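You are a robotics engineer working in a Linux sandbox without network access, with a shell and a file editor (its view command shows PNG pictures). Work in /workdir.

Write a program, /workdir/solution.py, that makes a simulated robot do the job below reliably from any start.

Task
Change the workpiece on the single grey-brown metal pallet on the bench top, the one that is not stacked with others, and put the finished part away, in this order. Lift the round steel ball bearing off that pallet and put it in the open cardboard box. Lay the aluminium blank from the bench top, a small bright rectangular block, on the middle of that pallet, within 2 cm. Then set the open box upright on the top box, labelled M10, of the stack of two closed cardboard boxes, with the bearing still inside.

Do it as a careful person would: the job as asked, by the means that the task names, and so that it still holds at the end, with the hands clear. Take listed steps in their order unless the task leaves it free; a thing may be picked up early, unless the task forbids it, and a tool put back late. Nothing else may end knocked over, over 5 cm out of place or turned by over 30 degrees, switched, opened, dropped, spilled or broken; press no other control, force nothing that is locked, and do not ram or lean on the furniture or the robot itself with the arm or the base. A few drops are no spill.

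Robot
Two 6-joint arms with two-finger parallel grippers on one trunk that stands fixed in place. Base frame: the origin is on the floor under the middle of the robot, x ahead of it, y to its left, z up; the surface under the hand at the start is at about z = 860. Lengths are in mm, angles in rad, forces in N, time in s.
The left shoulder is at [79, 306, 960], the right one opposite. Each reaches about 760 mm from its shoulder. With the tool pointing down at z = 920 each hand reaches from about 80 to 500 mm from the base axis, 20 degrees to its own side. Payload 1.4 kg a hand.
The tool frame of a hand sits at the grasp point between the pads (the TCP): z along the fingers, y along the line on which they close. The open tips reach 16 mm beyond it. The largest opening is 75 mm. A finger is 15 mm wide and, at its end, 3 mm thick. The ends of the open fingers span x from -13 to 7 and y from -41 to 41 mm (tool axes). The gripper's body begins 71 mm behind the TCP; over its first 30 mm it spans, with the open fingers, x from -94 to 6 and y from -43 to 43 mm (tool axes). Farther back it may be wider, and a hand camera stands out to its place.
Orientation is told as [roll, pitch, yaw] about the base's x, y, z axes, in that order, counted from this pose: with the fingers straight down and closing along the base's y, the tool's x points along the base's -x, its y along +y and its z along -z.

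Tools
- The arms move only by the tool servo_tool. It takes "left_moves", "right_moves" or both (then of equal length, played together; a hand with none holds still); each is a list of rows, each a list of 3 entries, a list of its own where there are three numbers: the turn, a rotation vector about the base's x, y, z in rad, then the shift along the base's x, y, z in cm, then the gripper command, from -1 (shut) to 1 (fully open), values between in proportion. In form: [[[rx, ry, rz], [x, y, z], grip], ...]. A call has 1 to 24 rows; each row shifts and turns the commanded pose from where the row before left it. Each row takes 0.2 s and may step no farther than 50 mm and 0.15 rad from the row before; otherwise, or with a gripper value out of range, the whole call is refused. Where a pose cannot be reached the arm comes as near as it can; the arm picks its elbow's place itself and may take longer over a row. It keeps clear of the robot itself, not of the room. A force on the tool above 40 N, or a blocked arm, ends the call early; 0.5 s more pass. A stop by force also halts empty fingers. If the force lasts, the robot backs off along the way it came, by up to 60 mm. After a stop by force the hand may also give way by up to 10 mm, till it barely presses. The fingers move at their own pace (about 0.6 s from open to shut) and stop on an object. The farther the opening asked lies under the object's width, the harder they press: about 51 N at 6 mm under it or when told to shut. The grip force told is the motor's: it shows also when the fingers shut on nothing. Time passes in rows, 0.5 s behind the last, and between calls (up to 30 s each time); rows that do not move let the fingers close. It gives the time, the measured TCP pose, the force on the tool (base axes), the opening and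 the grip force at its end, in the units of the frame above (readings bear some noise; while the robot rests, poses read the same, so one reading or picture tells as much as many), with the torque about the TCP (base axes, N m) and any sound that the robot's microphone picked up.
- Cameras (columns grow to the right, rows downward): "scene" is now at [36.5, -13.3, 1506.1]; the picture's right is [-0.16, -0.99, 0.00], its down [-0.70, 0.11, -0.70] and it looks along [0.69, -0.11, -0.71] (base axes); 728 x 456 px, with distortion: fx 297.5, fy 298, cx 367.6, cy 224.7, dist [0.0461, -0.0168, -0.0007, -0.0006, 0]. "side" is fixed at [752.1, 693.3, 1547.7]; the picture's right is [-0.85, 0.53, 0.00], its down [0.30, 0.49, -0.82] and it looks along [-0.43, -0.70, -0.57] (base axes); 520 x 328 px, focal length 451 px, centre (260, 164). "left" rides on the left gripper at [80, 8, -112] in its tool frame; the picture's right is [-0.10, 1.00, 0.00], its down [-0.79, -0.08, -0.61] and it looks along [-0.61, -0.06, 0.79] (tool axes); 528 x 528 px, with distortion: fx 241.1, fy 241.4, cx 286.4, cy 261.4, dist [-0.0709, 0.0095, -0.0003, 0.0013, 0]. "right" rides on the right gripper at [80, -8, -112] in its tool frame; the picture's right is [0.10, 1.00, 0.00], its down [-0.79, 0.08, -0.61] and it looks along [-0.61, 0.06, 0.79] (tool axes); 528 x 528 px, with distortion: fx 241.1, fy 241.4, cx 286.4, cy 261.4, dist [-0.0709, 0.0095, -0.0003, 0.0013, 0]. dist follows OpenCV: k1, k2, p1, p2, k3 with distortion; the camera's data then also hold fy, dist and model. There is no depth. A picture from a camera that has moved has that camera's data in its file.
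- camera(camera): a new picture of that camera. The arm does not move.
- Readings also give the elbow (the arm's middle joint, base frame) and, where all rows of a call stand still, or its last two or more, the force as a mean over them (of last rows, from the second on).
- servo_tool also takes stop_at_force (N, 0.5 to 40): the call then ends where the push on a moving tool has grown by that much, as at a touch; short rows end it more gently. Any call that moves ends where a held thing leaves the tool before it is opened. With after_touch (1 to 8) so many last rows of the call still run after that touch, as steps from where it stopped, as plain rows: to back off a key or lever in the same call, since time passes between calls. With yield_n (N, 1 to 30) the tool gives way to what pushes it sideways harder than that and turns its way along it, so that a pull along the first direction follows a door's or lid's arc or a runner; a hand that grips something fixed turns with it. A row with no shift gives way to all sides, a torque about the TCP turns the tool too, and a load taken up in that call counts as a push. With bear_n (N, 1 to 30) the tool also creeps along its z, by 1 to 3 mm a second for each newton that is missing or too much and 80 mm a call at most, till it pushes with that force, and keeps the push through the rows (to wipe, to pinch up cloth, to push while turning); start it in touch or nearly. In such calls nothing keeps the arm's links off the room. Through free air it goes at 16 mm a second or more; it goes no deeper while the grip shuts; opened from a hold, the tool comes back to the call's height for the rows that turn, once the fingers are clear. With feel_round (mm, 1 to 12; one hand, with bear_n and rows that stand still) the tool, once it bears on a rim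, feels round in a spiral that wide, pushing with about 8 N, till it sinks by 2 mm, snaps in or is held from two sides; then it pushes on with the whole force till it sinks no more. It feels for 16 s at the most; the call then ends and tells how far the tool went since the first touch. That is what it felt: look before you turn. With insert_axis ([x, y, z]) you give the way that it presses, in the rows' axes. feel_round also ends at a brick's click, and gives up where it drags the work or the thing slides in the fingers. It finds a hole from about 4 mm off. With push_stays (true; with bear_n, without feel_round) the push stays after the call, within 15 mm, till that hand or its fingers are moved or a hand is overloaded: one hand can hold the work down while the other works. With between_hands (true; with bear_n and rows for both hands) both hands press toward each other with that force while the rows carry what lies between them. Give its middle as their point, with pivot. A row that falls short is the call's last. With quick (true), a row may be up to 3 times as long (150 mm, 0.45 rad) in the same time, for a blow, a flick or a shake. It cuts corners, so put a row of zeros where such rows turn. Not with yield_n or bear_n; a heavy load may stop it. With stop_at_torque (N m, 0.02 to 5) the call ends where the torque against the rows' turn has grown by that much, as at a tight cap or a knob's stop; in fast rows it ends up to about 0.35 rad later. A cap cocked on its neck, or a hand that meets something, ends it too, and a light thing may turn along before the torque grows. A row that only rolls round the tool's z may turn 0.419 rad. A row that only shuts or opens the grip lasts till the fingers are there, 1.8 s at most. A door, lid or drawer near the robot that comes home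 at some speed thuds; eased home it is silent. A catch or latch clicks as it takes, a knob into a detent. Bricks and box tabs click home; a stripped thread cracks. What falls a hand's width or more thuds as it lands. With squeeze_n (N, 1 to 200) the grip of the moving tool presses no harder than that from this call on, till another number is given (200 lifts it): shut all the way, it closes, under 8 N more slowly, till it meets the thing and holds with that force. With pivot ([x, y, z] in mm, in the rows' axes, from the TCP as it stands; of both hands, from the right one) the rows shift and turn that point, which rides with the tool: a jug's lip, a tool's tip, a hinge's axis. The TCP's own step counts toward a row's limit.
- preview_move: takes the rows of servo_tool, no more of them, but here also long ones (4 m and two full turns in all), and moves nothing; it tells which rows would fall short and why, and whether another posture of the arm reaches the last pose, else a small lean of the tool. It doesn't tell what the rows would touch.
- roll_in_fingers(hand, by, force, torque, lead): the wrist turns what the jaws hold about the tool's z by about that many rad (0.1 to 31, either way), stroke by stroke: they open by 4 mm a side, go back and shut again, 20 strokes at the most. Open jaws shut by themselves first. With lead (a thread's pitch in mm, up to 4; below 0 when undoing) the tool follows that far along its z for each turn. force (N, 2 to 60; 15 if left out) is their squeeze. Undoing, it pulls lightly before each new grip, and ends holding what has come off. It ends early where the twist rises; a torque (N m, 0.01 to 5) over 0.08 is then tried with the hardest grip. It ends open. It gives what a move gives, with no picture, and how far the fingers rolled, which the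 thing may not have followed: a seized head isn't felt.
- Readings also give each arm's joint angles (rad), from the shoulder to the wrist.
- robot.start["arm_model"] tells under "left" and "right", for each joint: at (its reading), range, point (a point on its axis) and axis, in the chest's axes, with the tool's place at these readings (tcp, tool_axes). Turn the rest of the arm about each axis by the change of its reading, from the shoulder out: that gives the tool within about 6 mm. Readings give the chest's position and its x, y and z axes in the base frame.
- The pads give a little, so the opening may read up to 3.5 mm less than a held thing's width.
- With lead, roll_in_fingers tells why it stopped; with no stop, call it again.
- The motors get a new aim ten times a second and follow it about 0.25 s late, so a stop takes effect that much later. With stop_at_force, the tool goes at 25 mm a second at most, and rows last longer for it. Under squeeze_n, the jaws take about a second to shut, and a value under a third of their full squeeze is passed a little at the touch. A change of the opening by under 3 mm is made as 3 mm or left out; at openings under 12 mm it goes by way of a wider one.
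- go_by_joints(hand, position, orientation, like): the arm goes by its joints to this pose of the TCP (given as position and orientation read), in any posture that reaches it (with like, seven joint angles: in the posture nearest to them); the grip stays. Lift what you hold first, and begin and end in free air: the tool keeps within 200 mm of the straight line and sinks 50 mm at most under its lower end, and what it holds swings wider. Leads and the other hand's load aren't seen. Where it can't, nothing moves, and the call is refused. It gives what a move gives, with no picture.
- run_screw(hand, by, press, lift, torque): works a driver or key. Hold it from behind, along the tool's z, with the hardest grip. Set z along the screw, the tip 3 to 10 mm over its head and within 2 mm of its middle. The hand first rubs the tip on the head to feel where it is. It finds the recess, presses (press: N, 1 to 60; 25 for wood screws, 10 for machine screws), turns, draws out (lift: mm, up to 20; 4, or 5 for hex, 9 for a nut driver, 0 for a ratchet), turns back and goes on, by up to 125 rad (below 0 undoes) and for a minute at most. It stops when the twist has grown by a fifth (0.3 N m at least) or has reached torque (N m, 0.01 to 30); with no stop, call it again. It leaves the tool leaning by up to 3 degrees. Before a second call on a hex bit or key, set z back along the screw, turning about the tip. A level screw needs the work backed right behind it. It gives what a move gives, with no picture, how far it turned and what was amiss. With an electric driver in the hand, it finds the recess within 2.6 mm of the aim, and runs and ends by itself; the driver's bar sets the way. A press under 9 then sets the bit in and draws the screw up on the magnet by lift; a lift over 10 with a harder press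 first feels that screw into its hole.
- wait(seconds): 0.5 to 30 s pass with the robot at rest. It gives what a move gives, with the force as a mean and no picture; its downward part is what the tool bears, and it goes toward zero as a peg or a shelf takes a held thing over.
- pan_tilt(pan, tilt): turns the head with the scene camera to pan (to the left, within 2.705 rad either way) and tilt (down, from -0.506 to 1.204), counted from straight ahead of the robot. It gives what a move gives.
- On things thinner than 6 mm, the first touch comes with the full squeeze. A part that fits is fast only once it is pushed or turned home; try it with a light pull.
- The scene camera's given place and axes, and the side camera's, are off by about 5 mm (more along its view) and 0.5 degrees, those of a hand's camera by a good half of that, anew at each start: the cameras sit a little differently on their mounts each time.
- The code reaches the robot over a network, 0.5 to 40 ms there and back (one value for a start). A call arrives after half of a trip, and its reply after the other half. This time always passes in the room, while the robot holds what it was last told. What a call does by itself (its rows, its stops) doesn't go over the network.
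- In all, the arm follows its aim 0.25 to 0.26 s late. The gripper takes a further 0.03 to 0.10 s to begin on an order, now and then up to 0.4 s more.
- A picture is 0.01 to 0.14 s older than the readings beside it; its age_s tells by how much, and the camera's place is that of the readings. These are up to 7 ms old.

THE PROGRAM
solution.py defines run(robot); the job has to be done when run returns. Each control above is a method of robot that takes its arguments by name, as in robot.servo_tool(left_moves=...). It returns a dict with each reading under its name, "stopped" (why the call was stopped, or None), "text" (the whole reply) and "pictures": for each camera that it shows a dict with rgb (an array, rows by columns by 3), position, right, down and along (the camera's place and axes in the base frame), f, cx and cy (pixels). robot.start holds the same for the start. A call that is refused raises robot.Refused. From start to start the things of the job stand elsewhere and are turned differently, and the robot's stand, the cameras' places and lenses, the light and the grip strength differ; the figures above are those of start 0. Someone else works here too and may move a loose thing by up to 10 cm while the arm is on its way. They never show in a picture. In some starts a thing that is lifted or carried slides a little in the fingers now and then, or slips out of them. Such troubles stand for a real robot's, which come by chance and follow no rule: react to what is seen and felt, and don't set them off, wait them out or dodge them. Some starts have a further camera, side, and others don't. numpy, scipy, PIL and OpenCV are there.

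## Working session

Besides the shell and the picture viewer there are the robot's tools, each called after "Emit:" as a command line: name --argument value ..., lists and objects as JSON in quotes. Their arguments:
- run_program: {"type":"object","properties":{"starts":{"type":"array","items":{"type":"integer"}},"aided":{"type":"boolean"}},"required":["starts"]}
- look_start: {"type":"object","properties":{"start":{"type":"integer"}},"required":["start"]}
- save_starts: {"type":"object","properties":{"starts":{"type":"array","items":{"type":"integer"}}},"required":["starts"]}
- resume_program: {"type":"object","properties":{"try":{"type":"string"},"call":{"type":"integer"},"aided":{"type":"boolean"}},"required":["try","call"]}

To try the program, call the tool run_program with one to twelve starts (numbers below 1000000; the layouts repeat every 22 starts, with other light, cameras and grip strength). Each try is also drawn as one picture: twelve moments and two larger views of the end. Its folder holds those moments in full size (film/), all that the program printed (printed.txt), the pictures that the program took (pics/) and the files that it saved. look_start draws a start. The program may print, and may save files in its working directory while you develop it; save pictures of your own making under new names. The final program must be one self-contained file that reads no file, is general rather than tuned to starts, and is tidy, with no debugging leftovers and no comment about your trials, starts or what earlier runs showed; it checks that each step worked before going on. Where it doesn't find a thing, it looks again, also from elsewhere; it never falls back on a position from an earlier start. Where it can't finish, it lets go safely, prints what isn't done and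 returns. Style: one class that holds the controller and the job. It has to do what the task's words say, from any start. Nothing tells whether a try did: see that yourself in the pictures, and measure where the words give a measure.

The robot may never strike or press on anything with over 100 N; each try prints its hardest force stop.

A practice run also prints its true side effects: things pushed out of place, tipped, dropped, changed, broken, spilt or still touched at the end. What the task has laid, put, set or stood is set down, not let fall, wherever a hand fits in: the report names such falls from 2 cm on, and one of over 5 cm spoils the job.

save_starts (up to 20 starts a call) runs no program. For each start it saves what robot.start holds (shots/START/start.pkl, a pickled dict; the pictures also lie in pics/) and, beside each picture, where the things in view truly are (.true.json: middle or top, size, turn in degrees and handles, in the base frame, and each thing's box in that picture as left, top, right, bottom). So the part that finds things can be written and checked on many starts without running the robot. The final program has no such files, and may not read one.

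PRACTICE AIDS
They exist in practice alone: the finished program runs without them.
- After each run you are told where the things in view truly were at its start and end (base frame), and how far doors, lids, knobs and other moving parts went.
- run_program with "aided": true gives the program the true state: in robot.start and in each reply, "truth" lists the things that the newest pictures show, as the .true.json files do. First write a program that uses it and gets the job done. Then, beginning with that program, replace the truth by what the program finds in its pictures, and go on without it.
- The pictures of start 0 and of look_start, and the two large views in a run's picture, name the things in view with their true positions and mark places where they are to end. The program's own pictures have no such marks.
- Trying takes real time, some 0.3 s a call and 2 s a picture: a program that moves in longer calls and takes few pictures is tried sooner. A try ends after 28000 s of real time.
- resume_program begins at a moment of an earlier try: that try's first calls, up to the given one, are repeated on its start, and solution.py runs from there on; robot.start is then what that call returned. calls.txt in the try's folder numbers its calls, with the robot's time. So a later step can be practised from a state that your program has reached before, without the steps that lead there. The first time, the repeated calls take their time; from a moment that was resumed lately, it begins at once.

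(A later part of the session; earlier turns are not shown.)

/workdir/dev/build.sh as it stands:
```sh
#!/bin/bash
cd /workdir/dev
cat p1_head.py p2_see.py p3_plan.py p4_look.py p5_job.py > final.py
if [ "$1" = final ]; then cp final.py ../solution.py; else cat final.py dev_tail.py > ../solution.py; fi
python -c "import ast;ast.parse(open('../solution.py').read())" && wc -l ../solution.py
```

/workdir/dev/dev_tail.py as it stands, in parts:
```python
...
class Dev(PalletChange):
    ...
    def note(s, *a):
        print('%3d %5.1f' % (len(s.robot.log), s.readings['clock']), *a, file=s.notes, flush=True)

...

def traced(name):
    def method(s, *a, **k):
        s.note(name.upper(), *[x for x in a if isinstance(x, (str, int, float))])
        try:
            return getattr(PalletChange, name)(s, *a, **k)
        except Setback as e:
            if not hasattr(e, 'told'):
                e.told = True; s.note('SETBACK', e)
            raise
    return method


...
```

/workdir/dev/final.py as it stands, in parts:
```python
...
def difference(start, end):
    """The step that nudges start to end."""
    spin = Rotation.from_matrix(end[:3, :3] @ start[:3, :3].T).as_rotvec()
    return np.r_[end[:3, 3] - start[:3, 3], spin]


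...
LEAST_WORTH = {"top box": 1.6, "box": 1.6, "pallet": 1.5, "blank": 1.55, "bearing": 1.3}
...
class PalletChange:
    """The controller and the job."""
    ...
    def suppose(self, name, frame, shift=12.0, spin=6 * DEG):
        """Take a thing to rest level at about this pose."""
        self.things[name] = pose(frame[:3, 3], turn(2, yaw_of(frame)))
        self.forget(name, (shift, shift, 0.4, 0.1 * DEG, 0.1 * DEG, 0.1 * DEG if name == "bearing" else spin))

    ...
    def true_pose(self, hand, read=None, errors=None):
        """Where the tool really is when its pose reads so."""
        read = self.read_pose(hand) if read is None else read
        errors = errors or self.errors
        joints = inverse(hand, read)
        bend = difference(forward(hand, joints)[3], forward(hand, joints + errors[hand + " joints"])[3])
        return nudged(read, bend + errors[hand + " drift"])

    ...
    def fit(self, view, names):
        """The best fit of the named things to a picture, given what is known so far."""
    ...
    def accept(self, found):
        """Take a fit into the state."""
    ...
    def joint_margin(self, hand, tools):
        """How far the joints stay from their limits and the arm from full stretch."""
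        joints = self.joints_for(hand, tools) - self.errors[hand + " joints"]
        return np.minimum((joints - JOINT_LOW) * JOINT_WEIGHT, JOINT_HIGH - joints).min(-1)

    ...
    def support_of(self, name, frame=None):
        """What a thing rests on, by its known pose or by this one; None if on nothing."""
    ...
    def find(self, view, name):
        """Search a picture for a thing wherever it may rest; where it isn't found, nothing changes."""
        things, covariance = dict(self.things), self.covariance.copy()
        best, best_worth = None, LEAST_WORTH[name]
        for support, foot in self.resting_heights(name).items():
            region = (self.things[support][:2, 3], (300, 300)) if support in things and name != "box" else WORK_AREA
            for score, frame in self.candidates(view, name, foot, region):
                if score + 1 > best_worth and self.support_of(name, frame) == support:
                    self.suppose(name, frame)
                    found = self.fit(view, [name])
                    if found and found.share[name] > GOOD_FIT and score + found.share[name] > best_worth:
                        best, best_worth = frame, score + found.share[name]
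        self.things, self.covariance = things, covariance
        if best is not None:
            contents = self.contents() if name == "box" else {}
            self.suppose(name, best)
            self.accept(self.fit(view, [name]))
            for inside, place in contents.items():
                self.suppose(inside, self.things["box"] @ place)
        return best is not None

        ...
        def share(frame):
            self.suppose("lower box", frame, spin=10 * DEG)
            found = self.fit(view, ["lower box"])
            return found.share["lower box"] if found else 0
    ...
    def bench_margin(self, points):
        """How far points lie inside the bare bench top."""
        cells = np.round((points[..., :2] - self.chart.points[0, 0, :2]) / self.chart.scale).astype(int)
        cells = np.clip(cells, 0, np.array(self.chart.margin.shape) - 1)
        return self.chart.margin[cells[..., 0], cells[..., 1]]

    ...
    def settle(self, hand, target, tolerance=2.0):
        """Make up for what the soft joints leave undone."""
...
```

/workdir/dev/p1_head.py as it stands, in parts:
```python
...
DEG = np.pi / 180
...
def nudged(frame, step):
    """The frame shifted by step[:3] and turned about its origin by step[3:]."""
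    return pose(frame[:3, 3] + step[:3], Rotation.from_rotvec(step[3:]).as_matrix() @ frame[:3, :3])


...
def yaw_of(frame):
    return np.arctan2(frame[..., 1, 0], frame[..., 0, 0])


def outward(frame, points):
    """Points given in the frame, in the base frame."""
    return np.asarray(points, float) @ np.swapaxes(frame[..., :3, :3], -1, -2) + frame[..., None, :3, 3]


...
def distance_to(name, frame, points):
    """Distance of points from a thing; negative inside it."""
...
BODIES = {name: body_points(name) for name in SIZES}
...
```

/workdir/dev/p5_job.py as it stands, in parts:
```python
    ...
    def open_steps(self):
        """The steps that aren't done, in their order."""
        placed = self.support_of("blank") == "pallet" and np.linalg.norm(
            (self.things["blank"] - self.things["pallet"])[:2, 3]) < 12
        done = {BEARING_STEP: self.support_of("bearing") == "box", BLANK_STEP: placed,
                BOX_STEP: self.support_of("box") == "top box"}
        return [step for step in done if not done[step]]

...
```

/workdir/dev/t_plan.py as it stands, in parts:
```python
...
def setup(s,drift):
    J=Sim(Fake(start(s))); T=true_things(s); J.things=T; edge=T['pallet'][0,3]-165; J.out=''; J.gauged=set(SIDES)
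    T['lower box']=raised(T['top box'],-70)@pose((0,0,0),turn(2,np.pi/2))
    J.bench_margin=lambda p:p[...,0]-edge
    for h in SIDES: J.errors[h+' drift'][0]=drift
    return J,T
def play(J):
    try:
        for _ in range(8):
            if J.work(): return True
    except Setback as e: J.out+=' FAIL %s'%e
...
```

```bash
cd /workdir/dev; grep -h "MISS\|SETBACK" -B1 ../runs/010_start{114,115,130}/notes.txt | sed 's/  */ /g; s/| fin.*|/|/' | cut -c1-150; grep -h -A9 "PICK bearing" ../runs/010_start{115,130}/notes.txt | sed 's/  */ /g; s/| fin.*|/|/' | cut -c1-120 | head -24
cat > t_moved.py <<'E'
from t_plan import *
rng=np.random.default_rng(int(sys.argv[1])); name=sys.argv[2]
for k in range(int(sys.argv[3])):
    s=rng.integers(22); dr=rng.uniform(-14,6); J,T=setup(s,dr)
    for _ in range(500):
        a=rng.uniform(0,2*np.pi); d=rng.uniform(40,100)*np.array([np.cos(a),np.sin(a),0])
        F=nudged(T[name],np.r_[d,0,0,rng.uniform(-.3,.3)]); P=outward(F,BODIES[name]); P[:,2]=np.maximum(P[:,2],F[2,3]+6)
        if name=='bearing':
            if J.support_of(name,F)=='pallet' and np.abs(d).max()<75: break
        elif J.bench_margin(P).min()>5 and P[:,0].max()<T['pallet'][0,3]+260 and min(distance_to(n,f,P*(1,1,0)+(0,0,f[2,3]+5)).min() for n,f in T.items() if n!=name)>8: break
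    else: continue
    T[name]=F; t=time.time(); ok=play(J)
    if not ok or len(sys.argv)>4: print(s,'dr%.0f'%dr,d[:2],F[:2,3],'yaw%.0f'%(yaw_of(F)/DEG),J.out,'%.0fs'%(time.time()-t),flush=True)
print('end')
E
(timeout 560 python t_moved.py 1 box 36 > /tmp/m1.txt & timeout 560 python t_moved.py 2 blank 36 > /tmp/m2.txt; wait); cat /tmp/m1.txt /tmp/m2.txt
```

```text
 14 57.5 servo l 22 ask [ 351.9 -394.7 -102.8] got [ 345.8 -378.2 -107. ] at [556.7 108.9 975.6] tilt 40 F [-4. 0.8 -0.9] w 44.1 
 15 57.5 look left ('box',) MISS ['box'] | box[22 49 0] 2.8s
 15 57.5 SETBACK the left hand doesn't see the box
--
 18 58.9 look right ('bearing',) | bea[ 4 -9 1] 1.4s
 18 58.9 SETBACK the bearing isn't where it was
--
 55 104.6 look right ('bearing',) | bea[-5 -4 1] 1.5s
 55 104.6 SETBACK the bearing isn't where it was
 12 50.2 PICK bearing
 13 51.3 servo r 1 ask [0. 0. 0.] got [ 0.3 -0.4 -0.8] at [ 211.6 -486.6 1083.5] tilt 21 F [0.5 1.4 0.9] w 75.0 
 14 56.2 servo r 22 ask [ 253.4 162.9 -102.2] got [ 257.8 154.5 -100.9] at [ 469.4 -332.1 982.6] tilt 32 F [-0.1 0.2 1.4
 15 56.2 look right ('bearing',) | bea[ 6 -9 0] 0.5s
 16 58.1 servo r 4 ask [ -2.8 -0.4 -36.1] got [ -1.1 0.4 -33.5] at [ 470.7 -327.9 947.7] tilt 32 F [-0.1 0.2 2. ] w 75.0
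 17 58.9 servo r 1 ask [-1.6 -0.8 -2.6] got [-0.9 0. -3.3] at [ 469.7 -327.9 944.5] tilt 32 F [-1. 0.4 1.8] w 75.0 
 18 58.9 look right ('bearing',) | bea[ 4 -9 1] 1.4s
 18 58.9 SETBACK the bearing isn't where it was
 19 61.4 servo r 3 ask [ 1.8 -1.1 35.9] got [ 0.1 -0.5 28.8] at [ 467.4 -328.1 973. ] tilt 31 F [-3.6 0.6 -1. ] w 75.0 
 20 62.4 servo r 1 ask [ 1.6 -0.6 7.1] got [3. 0.5 7.8] at [ 470.4 -327.6 980.8] tilt 32 F [ 6.2 -0.5 3.5] w 75.0 
--
 23 68.4 PICK bearing
 24 69.7 servo r 1 ask [0. 0. 0.] got [0. 0. 0.] at [ 211.4 -491.2 1077.9] tilt 20 F [ 1.5 0.6 -1.3] w 75.0 
 25 74.7 servo r 22 ask [299.6 120.5 -97. ] got [297.2 114.3 -93.2] at [ 508.5 -377. 984.7] tilt 32 F [-7.7 1.1 -2. ] w 
 26 75.4 servo r 1 ask [ 6.3 1.3 -4.3] got [ 6.5 1.2 -4.2] at [ 515.1 -375.8 980.5] tilt 32 F [-6.3 1. -3. ] w 75.0 
 27 75.4 look right ('bearing',) | bea[ 3 -10 1] 0.3s
 28 76.9 servo r 3 ask [ -1.4 1.7 -35.3] got [ 3.1 1.8 -29. ] at [ 518.9 -375.9 951.4] tilt 33 F [ 1.2 -0.8 3.6] w 75.0 
 29 77.6 servo r 1 ask [-4.4 -0.1 -6.3] got [-3.3 0. -7.3] at [ 515.6 -375.9 944.1] tilt 32 F [-0.6 0.2 -0.5] w 75.0 
 30 77.6 look right ('bearing',) | bea[ 3 -10 0] 0.1s
 31 78.9 servo r 3 ask [ -1.5 -0.5 -33.8] got [ -1.9 -0.9 -33.3] at [ 514.3 -376.6 910.7] tilt 32 F [1.4 0.1 2.3] w 75.0
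 32 78.9 look right ('bearing',) | bea[ 4 -11 0] 0.1s
--
 44 92.3 PICK bearing
 45 94.0 servo r 1 ask [0. 0. 0.] got [0.1 0.6 0.3] at [ 206.1 -494.7 1086.4] tilt 20 F [-1.4 3.1 -4. ] w 75.0 
end
end
```

```bash
cd /workdir/dev; python - <<'E'
def sub(f,a,b):
    s=open(f).read(); assert s.count(a)==1,(f,a,s.count(a)); open(f,'w').write(s.replace(a,b))
sub('p4_look.py','''                        best, best_worth = frame, score + found.share[name]
        self.things, self.covariance = things, covariance
        if best is not None:
            contents = self.contents() if name == "box" else {}
            self.suppose(name, best)
            self.accept(self.fit(view, [name]))
''','''                        best, best_fit, best_worth = frame, found, score + found.share[name]
        self.things, self.covariance = things, covariance
        if best is not None:
            contents = self.contents() if name == "box" else {}
            self.suppose(name, best)
            self.accept(best_fit)
''')
sub('p4_look.py','best, best_worth = None, LEAST_WORTH[name]','best, best_fit, best_worth = None, None, LEAST_WORTH[name]')
sub('p5_job.py','[:2, 3]) < 12','[:2, 3]) < 11')
sub('dev_tail.py','''def traced(name):''','''def _settle(s, hand, target, tolerance=2.0):
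    try:
        PalletChange.settle(s, hand, target, tolerance)
    finally:
        m = difference(s.true_pose(hand), target); off = max(np.linalg.norm(m[:3]), 90 * np.linalg.norm(m[3:]))
        if off > 7: s.note('OFF %.0f' % off, m[:3], 'margin %.2f' % s.joint_margin(hand, target))


Dev.settle = _settle


def traced(name):''')
E
./build.sh; awk 'length>120{print FILENAME": "FNR": "length}' final.py | wc -l; python -m pyflakes final.py 2>&1 | head
```

```text
1595 ../solution.py
7
python3.13: No module named pyflakes
```

Emit:
run_program --starts '[132,133,140,143,145,146,147,148,151,153,167,169]' --aided true

```text
start 132: the program ran to its end; ended at 198 s after 132 calls; force stops 0; side effects: none; picture: runs/011_start132/film.png
truly, at the start (base frame, mm): ball bearing middle [470.0, -320.0, 899.0], turned 0.0 degrees; packing box middle [544.0, -12.0, 900.0], turned -27.0 degrees; aluminium blank middle [365.0, -88.0, 870.0], turned -3.0 degrees; pallet middle [461.0, -320.0, 876.0], turned 0.0 degrees; stud box middle [480.0, 220.0, 965.0], turned 0.0 degrees; stud box middle [480.0, 220.0, 895.0], turned 90.0 degrees; left bench drawer middle [483.0, 453.0, 711.0], slid to 0.0 (shut 0.0, open 380.0); sanding block middle [630.0, 580.0, 875.0], turned -80.0 degrees; dowel pin middle [620.0, -355.0, 895.0], turned 0.0 degrees; middle bench drawer middle [483.0, -100.0, 711.0], slid to 0.0 (shut 0.0, open 380.0); dowel pin middle [620.0, -400.0, 895.0], turned 0.0 degrees; dowel block middle [620.0, -400.0, 875.0], turned -90.0 degrees; dowel pin middle [650.0, -300.0, 887.0], turned 0.0 degrees; steel plate middle [655.0, 720.0, 870.0], turned 0.0 degrees; marker start button middle [782.0, 530.0, 900.0], slid to -0.0 (shut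 0.0, open 4.0); right bench drawer middle [483.0, -653.0, 711.0], slid to 0.0 (shut 0.0, open 380.0)
truly, at the end (base frame, mm): ball bearing middle [482.0, 219.0, 1011.0], turned 98.0 degrees; packing box middle [481.0, 220.0, 1040.0], turned 1.0 degrees; aluminium blank middle [472.0, -321.0, 902.0], turned -5.0 degrees; pallet middle [461.0, -320.0, 876.0], turned 0.0 degrees; stud box middle [480.0, 220.0, 965.0], turned 0.0 degrees; stud box middle [480.0, 220.0, 895.0], turned 90.0 degrees
truly, parts that move: left bench drawer slides from 0 (shut) to 380 (open) mm: 0 at the start, 0 to 0 on the way, 0 at the end; middle bench drawer slides from 0 (shut) to 380 (open) mm: 0 at the start, 0 to 0 on the way, 0 at the end; marker start button slides from 0 (shut) to 4 (open) mm: -0 at the start, -0 to -0 on the way, -0 at the end; right bench drawer slides from 0 (shut) to 380 (open) mm: 0 at the start, 0 to 0 on the way, 0 at the end; heater switch turns from 0 (shut) to 90 (open) degrees: 0 at the start, 0 to 0 on the way, 0 at the end; cell stop button slides from 0 (shut) to 6 (open) mm: 0 at the start, 0 to 0 on the way, 0 at the end; gauge lifting handle slides from 0 (shut) to 42 (open) mm: -0 at the start, -0 to -0 on the way, -0 at the end
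Setback: the bearing isn't where it was
The job is done.

start 133: the program ran to its end; ended at 235 s after 163 calls; force stops 0; side effects: none; picture: runs/011_start133/film.png
truly, at the start (base frame, mm): ball bearing middle [520.0, -220.0, 899.0], turned 0.0 degrees; packing box middle [571.0, 32.0, 900.0], turned -19.0 degrees; aluminium blank middle [391.0, 69.0, 870.0], turned 51.0 degrees; pallet middle [511.0, -220.0, 876.0], turned 0.0 degrees; stud box middle [530.0, 320.0, 965.0], turned 0.0 degrees; stud box middle [530.0, 320.0, 895.0], turned 90.0 degrees; dowel pin middle [670.0, -300.0, 895.0], turned 0.0 degrees; dowel block middle [670.0, -300.0, 875.0], turned -90.0 degrees; dowel pin middle [670.0, -255.0, 895.0], turned 0.0 degrees; right bench drawer middle [533.0, -553.0, 711.0], slid to 0.0 (shut 0.0, open 380.0); left bench drawer middle [533.0, 553.0, 711.0], slid to 0.0 (shut 0.0, open 380.0); dowel pin middle [700.0, -200.0, 887.0], turned 0.0 degrees; middle bench drawer middle [533.0, 0.0, 711.0], slid to 0.0 (shut 0.0, open 380.0); job card middle [690.0, -530.0, 860.0], turned -90.0 degrees
truly, at the end (base frame, mm): ball bearing middle [527.0, 318.0, 1011.0], turned 91.0 degrees; packing box middle [528.0, 320.0, 1040.0], turned 0.0 degrees; aluminium blank middle [524.0, -220.0, 902.0], turned 8.0 degrees; pallet middle [511.0, -220.0, 876.0], turned 0.0 degrees; stud box middle [530.0, 320.0, 965.0], turned 0.0 degrees; stud box middle [530.0, 320.0, 895.0], turned 90.0 degrees
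truly, parts that move: right bench drawer slides from 0 (shut) to 380 (open) mm: 0 at the start, 0 to 0 on the way, 0 at the end; left bench drawer slides from 0 (shut) to 380 (open) mm: 0 at the start, 0 to 0 on the way, 0 at the end; middle bench drawer slides from 0 (shut) to 380 (open) mm: 0 at the start, 0 to 0 on the way, 0 at the end; heater switch turns from 0 (shut) to 90 (open) degrees: 0 at the start, 0 to 0 on the way, 0 at the end; gauge lifting handle slides from 0 (shut) to 42 (open) mm: -0 at the start, -0 to -0 on the way, -0 at the end
The job is done.

start 140: the program ran to its end; ended at 250 s after 171 calls; force stops 0; side effects: none; picture: runs/011_start140/film.png
truly, at the start (base frame, mm): ball bearing middle [520.0, -220.0, 899.0], turned 0.0 degrees; packing box middle [614.0, 98.0, 900.0], turned -166.0 degrees; aluminium blank middle [417.0, -12.0, 870.0], turned 122.0 degrees; pallet middle [511.0, -220.0, 876.0], turned 0.0 degrees; stud box middle [530.0, 320.0, 965.0], turned 0.0 degrees; stud box middle [530.0, 320.0, 895.0], turned 90.0 degrees; dowel pin middle [670.0, -300.0, 895.0], turned 0.0 degrees; dowel block middle [670.0, -300.0, 875.0], turned -90.0 degrees; dowel pin middle [670.0, -255.0, 895.0], turned 0.0 degrees; right bench drawer middle [533.0, -553.0, 711.0], slid to 0.0 (shut 0.0, open 380.0); left bench drawer middle [533.0, 553.0, 711.0], slid to 0.0 (shut 0.0, open 380.0); dowel pin middle [700.0, -200.0, 887.0], turned 0.0 degrees; middle bench drawer middle [533.0, 0.0, 711.0], slid to 0.0 (shut 0.0, open 380.0); job card middle [690.0, -530.0, 860.0], turned -90.0 degrees
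truly, at the end (base frame, mm): ball bearing middle [529.0, 321.0, 1011.0], turned 83.0 degrees; packing box middle [531.0, 323.0, 1040.0], turned -180.0 degrees; aluminium blank middle [524.0, -223.0, 902.0], turned 100.0 degrees; pallet middle [511.0, -220.0, 876.0], turned 0.0 degrees; stud box middle [530.0, 320.0, 965.0], turned 0.0 degrees; stud box middle [530.0, 320.0, 895.0], turned 90.0 degrees
truly, parts that move: right bench drawer slides from 0 (shut) to 380 (open) mm: 0 at the start, 0 to 0 on the way, 0 at the end; left bench drawer slides from 0 (shut) to 380 (open) mm: 0 at the start, 0 to 0 on the way, 0 at the end; middle bench drawer slides from 0 (shut) to 380 (open) mm: 0 at the start, 0 to 0 on the way, 0 at the end; heater switch turns from 0 (shut) to 90 (open) degrees: 0 at the start, 0 to 0 on the way, 0 at the end; cell stop button slides from 0 (shut) to 6 (open) mm: 0 at the start, 0 to 0 on the way, 0 at the end; reset button slides from 0 (shut) to 4 (open) mm: -0 at the start, -0 to -0 on the way, -0 at the end; gauge lifting handle slides from 0 (shut) to 42 (open) mm: -0 at the start, -0 to -0 on the way, -0 at the end
The job is done.

start 143: the program ran to its end; ended at 305 s after 216 calls; force stops 0; side effects: none; picture: runs/011_start143/film.png
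truly, at the start (base frame, mm): ball bearing middle [520.0, -220.0, 899.0], turned 0.0 degrees; packing box middle [620.0, 47.0, 900.0], turned 13.0 degrees; aluminium blank middle [437.0, -11.0, 870.0], turned 155.0 degrees; pallet middle [511.0, -220.0, 876.0], turned 0.0 degrees; stud box middle [530.0, 320.0, 965.0], turned 0.0 degrees; stud box middle [530.0, 320.0, 895.0], turned 90.0 degrees; dowel pin middle [670.0, -300.0, 895.0], turned 0.0 degrees; dowel block middle [670.0, -300.0, 875.0], turned -90.0 degrees; dowel pin middle [670.0, -255.0, 895.0], turned 0.0 degrees; left bench drawer middle [533.0, 553.0, 711.0], slid to 0.0 (shut 0.0, open 380.0); right bench drawer middle [533.0, -553.0, 711.0], slid to 0.0 (shut 0.0, open 380.0); dowel pin middle [700.0, -200.0, 887.0], turned 0.0 degrees; middle bench drawer middle [533.0, 0.0, 711.0], slid to 0.0 (shut 0.0, open 380.0)
truly, at the end (base frame, mm): ball bearing middle [536.0, 321.0, 1011.0], turned 67.0 degrees; packing box middle [533.0, 321.0, 1040.0], turned 0.0 degrees; aluminium blank middle [518.0, -218.0, 902.0], turned -170.0 degrees; pallet middle [511.0, -220.0, 876.0], turned 0.0 degrees; stud box middle [530.0, 320.0, 965.0], turned 0.0 degrees; stud box middle [530.0, 320.0, 895.0], turned 90.0 degrees
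truly, parts that move: left bench drawer slides from 0 (shut) to 380 (open) mm: 0 at the start, 0 to 0 on the way, 0 at the end; right bench drawer slides from 0 (shut) to 380 (open) mm: 0 at the start, 0 to 0 on the way, 0 at the end; middle bench drawer slides from 0 (shut) to 380 (open) mm: 0 at the start, 0 to 0 on the way, 0 at the end; heater switch turns from 0 (shut) to 90 (open) degrees: 0 at the start, 0 to 0 on the way, 0 at the end; cell stop button slides from 0 (shut) to 6 (open) mm: 0 at the start, 0 to 0 on the way, 0 at the end; gauge lifting handle slides from 0 (shut) to 42 (open) mm: -0 at the start, -0 to -0 on the way, -0 at the end
Setback: the blank isn't where it was
The job is done.

start 145: the program ran to its end; ended at 245 s after 161 calls; force stops 0; side effects: none; picture: runs/011_start145/film.png
truly, at the start (base frame, mm): ball bearing middle [570.0, -270.0, 899.0], turned 0.0 degrees; packing box middle [713.0, 18.0, 900.0], turned 91.0 degrees; aluminium blank middle [432.0, -89.0, 870.0], turned 106.0 degrees; pallet middle [561.0, -270.0, 876.0], turned 0.0 degrees; stud box middle [580.0, 270.0, 965.0], turned 0.0 degrees; stud box middle [580.0, 270.0, 895.0], turned 90.0 degrees; dowel pin middle [720.0, -305.0, 895.0], turned 0.0 degrees; dowel pin middle [720.0, -350.0, 895.0], turned 0.0 degrees; dowel block middle [720.0, -350.0, 875.0], turned -90.0 degrees; dowel pin middle [750.0, -250.0, 887.0], turned 0.0 degrees; middle bench drawer middle [583.0, -50.0, 711.0], slid to 0.0 (shut 0.0, open 380.0); left bench drawer middle [583.0, 503.0, 711.0], slid to 0.0 (shut 0.0, open 380.0); right bench drawer middle [583.0, -603.0, 711.0], slid to 0.0 (shut 0.0, open 380.0); job card middle [740.0, -580.0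, 860.0], turned -90.0 degrees
truly, at the end (base frame, mm): ball bearing middle [579.0, 273.0, 1011.0], turned 93.0 degrees; packing box middle [580.0, 271.0, 1040.0], turned 173.0 degrees; aluminium blank middle [574.0, -271.0, 902.0], turned 93.0 degrees; pallet middle [561.0, -270.0, 876.0], turned 0.0 degrees; stud box middle [580.0, 270.0, 965.0], turned 0.0 degrees
truly, parts that move: middle bench drawer slides from 0 (shut) to 380 (open) mm: 0 at the start, 0 to 0 on the way, 0 at the end; left bench drawer slides from 0 (shut) to 380 (open) mm: 0 at the start, 0 to 0 on the way, 0 at the end; right bench drawer slides from 0 (shut) to 380 (open) mm: 0 at the start, 0 to 0 on the way, 0 at the end; heater switch turns from 0 (shut) to 90 (open) degrees: 0 at the start, 0 to 0 on the way, 0 at the end; gauge lifting handle slides from 0 (shut) to 42 (open) mm: -0 at the start, -0 to -0 on the way, -0 at the end; cell stop button slides from 0 (shut) to 6 (open) mm: 0 at the start, 0 to 0 on the way, 0 at the end; reset button slides from 0 (shut) to 4 (open) mm: -0 at the start, -0 to -0 on the way, -0 at the end
The job is done.

start 146: the program ran to its end; ended at 304 s after 218 calls; force stops 0; side effects: none; picture: runs/011_start146/film.png
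truly, at the start (base frame, mm): ball bearing middle [570.0, -270.0, 899.0], turned 0.0 degrees; packing box middle [677.0, -8.0, 900.0], turned -158.0 degrees; aluminium blank middle [494.0, -93.0, 870.0], turned 18.0 degrees; pallet middle [561.0, -270.0, 876.0], turned 0.0 degrees; stud box middle [580.0, 270.0, 965.0], turned 0.0 degrees; stud box middle [580.0, 270.0, 895.0], turned 90.0 degrees; dowel pin middle [720.0, -305.0, 895.0], turned 0.0 degrees; dowel pin middle [720.0, -350.0, 895.0], turned 0.0 degrees; dowel block middle [720.0, -350.0, 875.0], turned -90.0 degrees; middle bench drawer middle [583.0, -50.0, 711.0], slid to 0.0 (shut 0.0, open 380.0); dowel pin middle [750.0, -250.0, 887.0], turned 0.0 degrees; left bench drawer middle [583.0, 503.0, 711.0], slid to 0.0 (shut 0.0, open 380.0); right bench drawer middle [583.0, -603.0, 711.0], slid to 0.0 (shut 0.0, open 380.0); job card middle [740.0, -580.0, 860.0], turned -90.0 degrees
truly, at the end (base frame, mm): ball bearing middle [581.0, 269.0, 1011.0], turned 83.0 degrees; packing box middle [580.0, 270.0, 1040.0], turned -22.0 degrees; aluminium blank middle [571.0, -267.0, 902.0], turned 3.0 degrees; pallet middle [561.0, -270.0, 876.0], turned 0.0 degrees; stud box middle [580.0, 270.0, 965.0], turned 0.0 degrees
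truly, parts that move: middle bench drawer slides from 0 (shut) to 380 (open) mm: 0 at the start, 0 to 0 on the way, 0 at the end; left bench drawer slides from 0 (shut) to 380 (open) mm: 0 at the start, 0 to 0 on the way, 0 at the end; right bench drawer slides from 0 (shut) to 380 (open) mm: 0 at the start, 0 to 0 on the way, 0 at the end; heater switch turns from 0 (shut) to 90 (open) degrees: 0 at the start, 0 to 0 on the way, 0 at the end
The job is done.

start 147: the program ran to its end; ended at 260 s after 178 calls; force stops 0; side effects: none; picture: runs/011_start147/film.png
truly, at the start (base frame, mm): ball bearing middle [570.0, -270.0, 899.0], turned 0.0 degrees; packing box middle [701.0, -7.0, 900.0], turned -68.0 degrees; aluminium blank middle [520.0, -122.0, 870.0], turned -92.0 degrees; pallet middle [561.0, -270.0, 876.0], turned 0.0 degrees; stud box middle [580.0, 270.0, 965.0], turned 0.0 degrees; stud box middle [580.0, 270.0, 895.0], turned 90.0 degrees; dowel pin middle [720.0, -305.0, 895.0], turned 0.0 degrees; dowel pin middle [720.0, -350.0, 895.0], turned 0.0 degrees; dowel block middle [720.0, -350.0, 875.0], turned -90.0 degrees; dowel pin middle [750.0, -250.0, 887.0], turned 0.0 degrees; middle bench drawer middle [583.0, -50.0, 711.0], slid to 0.0 (shut 0.0, open 380.0); left bench drawer middle [583.0, 503.0, 711.0], slid to 0.0 (shut 0.0, open 380.0); right bench drawer middle [583.0, -603.0, 711.0], slid to 0.0 (shut 0.0, open 380.0); job card middle [740.0, -580.0, 860.0], turned -90.0 degrees
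truly, at the end (base frame, mm): ball bearing middle [581.0, 271.0, 1011.0], turned 77.0 degrees; packing box middle [583.0, 272.0, 1040.0], turned 0.0 degrees; aluminium blank middle [574.0, -270.0, 902.0], turned -176.0 degrees; pallet middle [561.0, -270.0, 876.0], turned 0.0 degrees; stud box middle [580.0, 270.0, 965.0], turned 0.0 degrees
truly, parts that move: middle bench drawer slides from 0 (shut) to 380 (open) mm: 0 at the start, 0 to 0 on the way, 0 at the end; left bench drawer slides from 0 (shut) to 380 (open) mm: 0 at the start, 0 to 0 on the way, 0 at the end; right bench drawer slides from 0 (shut) to 380 (open) mm: 0 at the start, 0 to 0 on the way, 0 at the end; heater switch turns from 0 (shut) to 90 (open) degrees: 0 at the start, 0 to 0 on the way, 0 at the end; cell stop button slides from 0 (shut) to 6 (open) mm: 0 at the start, 0 to 0 on the way, 0 at the end; gauge lifting handle slides from 0 (shut) to 42 (open) mm: -0 at the start, -0 to -0 on the way, -0 at the end; marker guard door turns from 0 (shut) to 110 (open) degrees: 0 at the start, 0 to 0 on the way, 0 at the end; marker start button slides from 0 (shut) to 4 (open) mm: -0 at the start, -0 to -0 on the way, -0 at the end
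The job is done.

start 148: the program ran to its end; ended at 266 s after 161 calls; force stops 0; side effects: none; picture: runs/011_start148/film.png
truly, at the start (base frame, mm): ball bearing middle [570.0, -270.0, 899.0], turned 0.0 degrees; packing box middle [647.0, 11.0, 900.0], turned 16.0 degrees; aluminium blank middle [441.0, -50.0, 870.0], turned 68.0 degrees; pallet middle [561.0, -270.0, 876.0], turned 0.0 degrees; stud box middle [580.0, 270.0, 965.0], turned 0.0 degrees; stud box middle [580.0, 270.0, 895.0], turned 90.0 degrees; dowel pin middle [720.0, -305.0, 895.0], turned 0.0 degrees; dowel pin middle [720.0, -350.0, 895.0], turned 0.0 degrees; dowel block middle [720.0, -350.0, 875.0], turned -90.0 degrees; dowel pin middle [750.0, -250.0, 887.0], turned 0.0 degrees; middle bench drawer middle [583.0, -50.0, 711.0], slid to 0.0 (shut 0.0, open 380.0); left bench drawer middle [583.0, 503.0, 711.0], slid to 0.0 (shut 0.0, open 380.0); right bench drawer middle [583.0, -603.0, 711.0], slid to 0.0 (shut 0.0, open 380.0); job card middle [740.0, -580.0, 860.0], turned -90.0 degrees
truly, at the end (base frame, mm): ball bearing middle [583.0, 270.0, 1011.0], turned 80.0 degrees; packing box middle [582.0, 273.0, 1040.0], turned 0.0 degrees; aluminium blank middle [571.0, -270.0, 902.0], turned 3.0 degrees; pallet middle [561.0, -270.0, 876.0], turned 0.0 degrees; stud box middle [580.0, 270.0, 965.0], turned 0.0 degrees
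truly, parts that move: middle bench drawer slides from 0 (shut) to 380 (open) mm: 0 at the start, 0 to 0 on the way, 0 at the end; left bench drawer slides from 0 (shut) to 380 (open) mm: 0 at the start, 0 to 0 on the way, 0 at the end; right bench drawer slides from 0 (shut) to 380 (open) mm: 0 at the start, 0 to 0 on the way, 0 at the end; heater switch turns from 0 (shut) to 90 (open) degrees: 0 at the start, 0 to 0 on the way, 0 at the end; gauge lifting handle slides from 0 (shut) to 42 (open) mm: -0 at the start, -0 to -0 on the way, -0 at the end; marker guard door turns from 0 (shut) to 110 (open) degrees: 0 at the start, 0 to 0 on the way, 0 at the end; marker start button slides from 0 (shut) to 4 (open) mm: -0 at the start, -0 to -0 on the way, -0 at the end
Setback: the blank isn't where it was
The job is done.

start 151: the program ran to its end; ended at 233 s after 162 calls; force stops 0; side effects: none; picture: runs/011_start151/film.png
truly, at the start (base frame, mm): ball bearing middle [470.0, -320.0, 899.0], turned 0.0 degrees; packing box middle [539.0, -44.0, 900.0], turned -139.0 degrees; aluminium blank middle [348.0, -92.0, 870.0], turned -82.0 degrees; pallet middle [461.0, -320.0, 876.0], turned 0.0 degrees; stud box middle [480.0, 220.0, 965.0], turned 0.0 degrees; left bench drawer middle [483.0, 453.0, 711.0], slid to 0.0 (shut 0.0, open 380.0); stud box middle [480.0, 220.0, 895.0], turned 90.0 degrees; sanding block middle [630.0, 580.0, 875.0], turned -80.0 degrees; dowel pin middle [620.0, -355.0, 895.0], turned 0.0 degrees; middle bench drawer middle [483.0, -100.0, 711.0], slid to 0.0 (shut 0.0, open 380.0); dowel pin middle [620.0, -400.0, 895.0], turned 0.0 degrees; dowel block middle [620.0, -400.0, 875.0], turned -90.0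 degrees; dowel pin middle [650.0, -300.0, 887.0], turned 0.0 degrees; steel plate middle [655.0, 720.0, 870.0], turned 0.0 degrees; marker start button middle [782.0, 530.0, 900.0], slid to -0.0 (shut 0.0, open 4.0); right bench drawer middle [483.0, -653.0, 711.0], slid to 0.0 (shut 0.0, open 380.0)
truly, at the end (base frame, mm): ball bearing middle [481.0, 221.0, 1011.0], turned 78.0 degrees; packing box middle [480.0, 221.0, 1040.0], turned -179.0 degrees; aluminium blank middle [471.0, -321.0, 902.0], turned -94.0 degrees; pallet middle [461.0, -320.0, 876.0], turned 0.0 degrees; stud box middle [480.0, 220.0, 965.0], turned 0.0 degrees; stud box middle [480.0, 220.0, 895.0], turned 90.0 degrees
truly, parts that move: left bench drawer slides from 0 (shut) to 380 (open) mm: 0 at the start, 0 to 0 on the way, 0 at the end; middle bench drawer slides from 0 (shut) to 380 (open) mm: 0 at the start, 0 to 0 on the way, 0 at the end; marker start button slides from 0 (shut) to 4 (open) mm: -0 at the start, -0 to -0 on the way, -0 at the end; right bench drawer slides from 0 (shut) to 380 (open) mm: 0 at the start, 0 to 0 on the way, 0 at the end; heater switch turns from 0 (shut) to 90 (open) degrees: 0 at the start, 0 to 0 on the way, 0 at the end; cell stop button slides from 0 (shut) to 6 (open) mm: 0 at the start, 0 to 0 on the way, 0 at the end; reset button slides from 0 (shut) to 4 (open) mm: -0 at the start, -0 to -0 on the way, -0 at the end; gauge lifting handle slides from 0 (shut) to 42 (open) mm: -0 at the start, -0 to -0 on the way, -0 at the end
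The job is done.

start 153: the program ran to its end; ended at 349 s after 232 calls; force stops 0; side effects: none; picture: runs/011_start153/film.png
truly, at the start (base frame, mm): ball bearing middle [470.0, -270.0, 899.0], turned 0.0 degrees; packing box middle [550.0, 59.0, 900.0], turned -2.0 degrees; aluminium blank middle [436.0, -121.0, 870.0], turned -63.0 degrees; pallet middle [461.0, -270.0, 876.0], turned 0.0 degrees; stud box middle [480.0, 270.0, 965.0], turned 0.0 degrees; dowel pin middle [620.0, -305.0, 895.0], turned 0.0 degrees; dowel pin middle [620.0, -350.0, 895.0], turned 0.0 degrees; dowel block middle [620.0, -350.0, 875.0], turned -90.0 degrees; stud box middle [480.0, 270.0, 895.0], turned 90.0 degrees; dowel pin middle [650.0, -250.0, 887.0], turned 0.0 degrees; middle bench drawer middle [483.0, -50.0, 711.0], slid to 0.0 (shut 0.0, open 380.0); right bench drawer middle [483.0, -603.0, 711.0], slid to 0.0 (shut 0.0, open 380.0); left bench drawer middle [483.0, 503.0, 711.0], slid to 0.0 (shut 0.0, open 380.0); job card middle [640.0, -580.0, 860.0], turned -90.0 degrees; oil pad tin middle [750.0, -340.0, 869.0], turned -90.0 degrees
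truly, at the end (base frame, mm): ball bearing middle [481.0, 271.0, 1011.0], turned 82.0 degrees; packing box middle [479.0, 272.0, 1040.0], turned 1.0 degrees; aluminium blank middle [469.0, -269.0, 902.0], turned 4.0 degrees; pallet middle [461.0, -270.0, 876.0], turned 0.0 degrees; stud box middle [480.0, 270.0, 965.0], turned 0.0 degrees; stud box middle [480.0, 270.0, 895.0], turned 90.0 degrees
truly, parts that move: middle bench drawer slides from 0 (shut) to 380 (open) mm: 0 at the start, 0 to 0 on the way, 0 at the end; right bench drawer slides from 0 (shut) to 380 (open) mm: 0 at the start, 0 to 0 on the way, 0 at the end; left bench drawer slides from 0 (shut) to 380 (open) mm: 0 at the start, 0 to 0 on the way, 0 at the end; heater switch turns from 0 (shut) to 90 (open) degrees: 0 at the start, 0 to 0 on the way, 0 at the end; cell stop button slides from 0 (shut) to 6 (open) mm: 0 at the start, 0 to 0 on the way, 0 at the end; reset button slides from 0 (shut) to 4 (open) mm: -0 at the start, -0 to -0 on the way, -0 at the end; gauge lifting handle slides from 0 (shut) to 42 (open) mm: -0 at the start, -0 to -0 on the way, -0 at the end
Setback: the right hand was stopped: stopped in row 6 (right hand): the held thing left the tool; the commanded pose is now the measured one
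Setback: the bearing isn't where it was
The job is done.

start 167: the program ran to its end; ended at 290 s after 210 calls; force stops 0; side effects: none; picture: runs/011_start167/film.png
truly, at the start (base frame, mm): ball bearing middle [570.0, -270.0, 899.0], turned 0.0 degrees; packing box middle [713.0, 18.0, 900.0], turned 91.0 degrees; aluminium blank middle [432.0, -89.0, 870.0], turned 106.0 degrees; pallet middle [561.0, -270.0, 876.0], turned 0.0 degrees; stud box middle [580.0, 270.0, 965.0], turned 0.0 degrees; stud box middle [580.0, 270.0, 895.0], turned 90.0 degrees; dowel pin middle [720.0, -305.0, 895.0], turned 0.0 degrees; dowel pin middle [720.0, -350.0, 895.0], turned 0.0 degrees; dowel block middle [720.0, -350.0, 875.0], turned -90.0 degrees; middle bench drawer middle [583.0, -50.0, 711.0], slid to 0.0 (shut 0.0, open 380.0); dowel pin middle [750.0, -250.0, 887.0], turned 0.0 degrees; left bench drawer middle [583.0, 503.0, 711.0], slid to 0.0 (shut 0.0, open 380.0); right bench drawer middle [583.0, -603.0, 711.0], slid to 0.0 (shut 0.0, open 380.0); job card middle [740.0, -580.0, 860.0], turned -90.0 degrees
truly, at the end (base frame, mm): ball bearing middle [578.0, 273.0, 1011.0], turned 94.0 degrees; packing box middle [577.0, 272.0, 1040.0], turned 173.0 degrees; aluminium blank middle [572.0, -269.0, 902.0], turned 93.0 degrees; pallet middle [561.0, -270.0, 876.0], turned 0.0 degrees; stud box middle [580.0, 270.0, 965.0], turned 0.0 degrees
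truly, parts that move: middle bench drawer slides from 0 (shut) to 380 (open) mm: 0 at the start, 0 to 0 on the way, 0 at the end; left bench drawer slides from 0 (shut) to 380 (open) mm: 0 at the start, 0 to 0 on the way, 0 at the end; right bench drawer slides from 0 (shut) to 380 (open) mm: 0 at the start, 0 to 0 on the way, 0 at the end; heater switch turns from 0 (shut) to 90 (open) degrees: 0 at the start, 0 to 0 on the way, 0 at the end; gauge lifting handle slides from 0 (shut) to 42 (open) mm: -0 at the start, -0 to -0 on the way, -0 at the end; cell stop button slides from 0 (shut) to 6 (open) mm: 0 at the start, 0 to 0 on the way, 0 at the end; reset button slides from 0 (shut) to 4 (open) mm: -0 at the start, -0 to -0 on the way, -0 at the end; bench scale tare button slides from 0 (shut) to 2 (open) mm: -0 at the start, -0 to -0 on the way, -0 at the end
Setback: the bearing isn't where it was
Setback: the right hand was stopped: stopped in row 9 (right hand): the held thing left the tool; the commanded pose is now the measured one
The job is done.

start 169: the program ran to its end; ended at 251 s after 181 calls; force stops 0; side effects: none; picture: runs/011_start169/film.png
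truly, at the start (base frame, mm): ball bearing middle [570.0, -270.0, 899.0], turned 0.0 degrees; packing box middle [701.0, -7.0, 900.0], turned -68.0 degrees; aluminium blank middle [520.0, -122.0, 870.0], turned -92.0 degrees; pallet middle [561.0, -270.0, 876.0], turned 0.0 degrees; stud box middle [580.0, 270.0, 965.0], turned 0.0 degrees; stud box middle [580.0, 270.0, 895.0], turned 90.0 degrees; dowel pin middle [720.0, -305.0, 895.0], turned 0.0 degrees; dowel pin middle [720.0, -350.0, 895.0], turned 0.0 degrees; dowel block middle [720.0, -350.0, 875.0], turned -90.0 degrees; middle bench drawer middle [583.0, -50.0, 711.0], slid to 0.0 (shut 0.0, open 380.0); dowel pin middle [750.0, -250.0, 887.0], turned 0.0 degrees; left bench drawer middle [583.0, 503.0, 711.0], slid to 0.0 (shut 0.0, open 380.0); right bench drawer middle [583.0, -603.0, 711.0], slid to 0.0 (shut 0.0, open 380.0); job card middle [740.0, -580.0, 860.0], turned -90.0 degrees
truly, at the end (base frame, mm): ball bearing middle [583.0, 275.0, 1011.0], turned -52.0 degrees; packing box middle [584.0, 272.0, 1040.0], turned -149.0 degrees; aluminium blank middle [570.0, -270.0, 902.0], turned -177.0 degrees; pallet middle [561.0, -270.0, 876.0], turned 0.0 degrees; stud box middle [580.0, 270.0, 965.0], turned 0.0 degrees
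truly, parts that move: middle bench drawer slides from 0 (shut) to 380 (open) mm: 0 at the start, 0 to 0 on the way, 0 at the end; left bench drawer slides from 0 (shut) to 380 (open) mm: 0 at the start, 0 to 0 on the way, 0 at the end; right bench drawer slides from 0 (shut) to 380 (open) mm: 0 at the start, 0 to 0 on the way, 0 at the end; heater switch turns from 0 (shut) to 90 (open) degrees: 0 at the start, 0 to 0 on the way, 0 at the end; cell stop button slides from 0 (shut) to 6 (open) mm: 0 at the start, 0 to 0 on the way, 0 at the end; gauge lifting handle slides from 0 (shut) to 42 (open) mm: -0 at the start, -0 to -0 on the way, -0 at the end; bench scale tare button slides from 0 (shut) to 2 (open) mm: -0 at the start, -0 to -0 on the way, -0 at the end
The job is done.
```

```bash
cd /workdir/dev; cat > t_health.py <<'E'
import sys,glob,re,pickle,numpy as np
for d in sorted(sum((glob.glob('/workdir/runs/%s*'%a) for a in sys.argv[1:]),[])):
    L=open(d+'/notes.txt').read().split('\n'); out=[]; maxF=0; seq=''
    for i,l in enumerate(L):
        n=l.split()[0] if l.split() else ''
        m=re.search(r'(PICK \w+|MOVE_BOX \w+|PUT_BACK|SETBACK)',l)
        if m: seq+={'PICK bearing':'r','PICK blank':'k','MOVE_BOX bench':'b','MOVE_BOX top':'T','PUT_BACK':'P','SETBACK':'!'}[m.group(1)]
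        if ' OFF ' in l: out.append(n+' '+re.sub(' +',' ',l[l.index('OFF'):]))
        if 'MISS' in l: out.append(n+' '+re.search(r'look \w+',l).group(0)+' '+re.search(r'MISS \[.*?\]',l).group(0))
        if 'Traceback' in l: out.append('TRACEBACK')
        for m in re.finditer(r'(\w+)\[([^\]]*)\] tilt (\d+)/(\d+)',l):
            if abs(int(m.group(3))-int(m.group(4)))>3: out.append('%s %s tilt %s/%s'%(n,m.group(1),m.group(3),m.group(4)))
        m=re.search(r'F \[([^\]]*)\]',l)
        if m:
            F=np.linalg.norm([float(x) for x in m.group(1).split()]); maxF=max(maxF,F)
            if F>17: out.append('%s F%.0f'%(n,F))
        if 'RELEASE' in l and 'SETBACK' not in L[i-1]:
            g=[float(x) for x in re.search(r'got \[([^\]]*)\]',L[i+1]).group(1).split()]
            if np.linalg.norm(g)>5: out.append('%s jump %s'%(n,g))
        if 'SET_DOWN' in l:
            for j in (1,2):
                m=re.search(r'tilt (\d+)/(\d+)',L[i-j])
                if m and 'box[' in L[i-j] and j==1 and int(m.group(2))>3: out.append('%s setdown tilt %s'%(n,m.group(2)))
    print(d.split('/')[-1],seq,'F%.0f'%maxF,'; '.join(out))
E
python t_health.py 010 011
```

```text
010_start112 brkT F14 67 setdown tilt 8
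010_start113 brkT F13 58 setdown tilt 7; 142 jump [2.8, -0.7, 5.6]
010_start114 b!brkT F14 15 look left MISS ['box']; 87 setdown tilt 7
010_start115 r!rkT F13 46 setdown tilt 8
010_start116 brkT F16 66 setdown tilt 16
010_start117 brkT F15 69 setdown tilt 8
010_start119 brkT F15 72 setdown tilt 7
010_start120 brkT F14 37 jump [0.1, 1.1, -6.0]; 68 setdown tilt 8; 145 jump [4.3, -0.3, 3.8]
010_start122 rkT F16 37 setdown tilt 20
010_start127 brkT F15 64 setdown tilt 7; 155 jump [3.8, 0.4, 4.4]
010_start128 brkT F15 73 setdown tilt 15
010_start130 br!rkT F15 78 setdown tilt 15
011_start132 r!rkT F16 37 setdown tilt 16; 115 look scene MISS ['top box']
011_start133 brkT F17 69 setdown tilt 16
011_start140 brkT F15 81 setdown tilt 15
011_start143 kbrk!kT F13 121 setdown tilt 16
011_start145 brkT F17 69 setdown tilt 7; 158 look left MISS ['bearing']
011_start146 kbrkT F16 121 setdown tilt 16; 211 jump [3.6, 0.4, 3.8]
011_start147 brkT F17 85 setdown tilt 16; 175 look left MISS ['bearing']
011_start148 k!brkT F13 79 setdown tilt 16; 158 look left MISS ['bearing']
011_start151 brkT F15 75 setdown tilt 7; 146 look scene MISS ['top box']
011_start153 k!kbr!rkT F14 34 OFF 8 [0.8 4.3 6.5] margin -0.06; 150 setdown tilt 7
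011_start167 br!r!rkT F14 119 setdown tilt 16
011_start169 brkT F15 84 setdown tilt 16; 173 jump [6.1, -0.0, 1.6]
```

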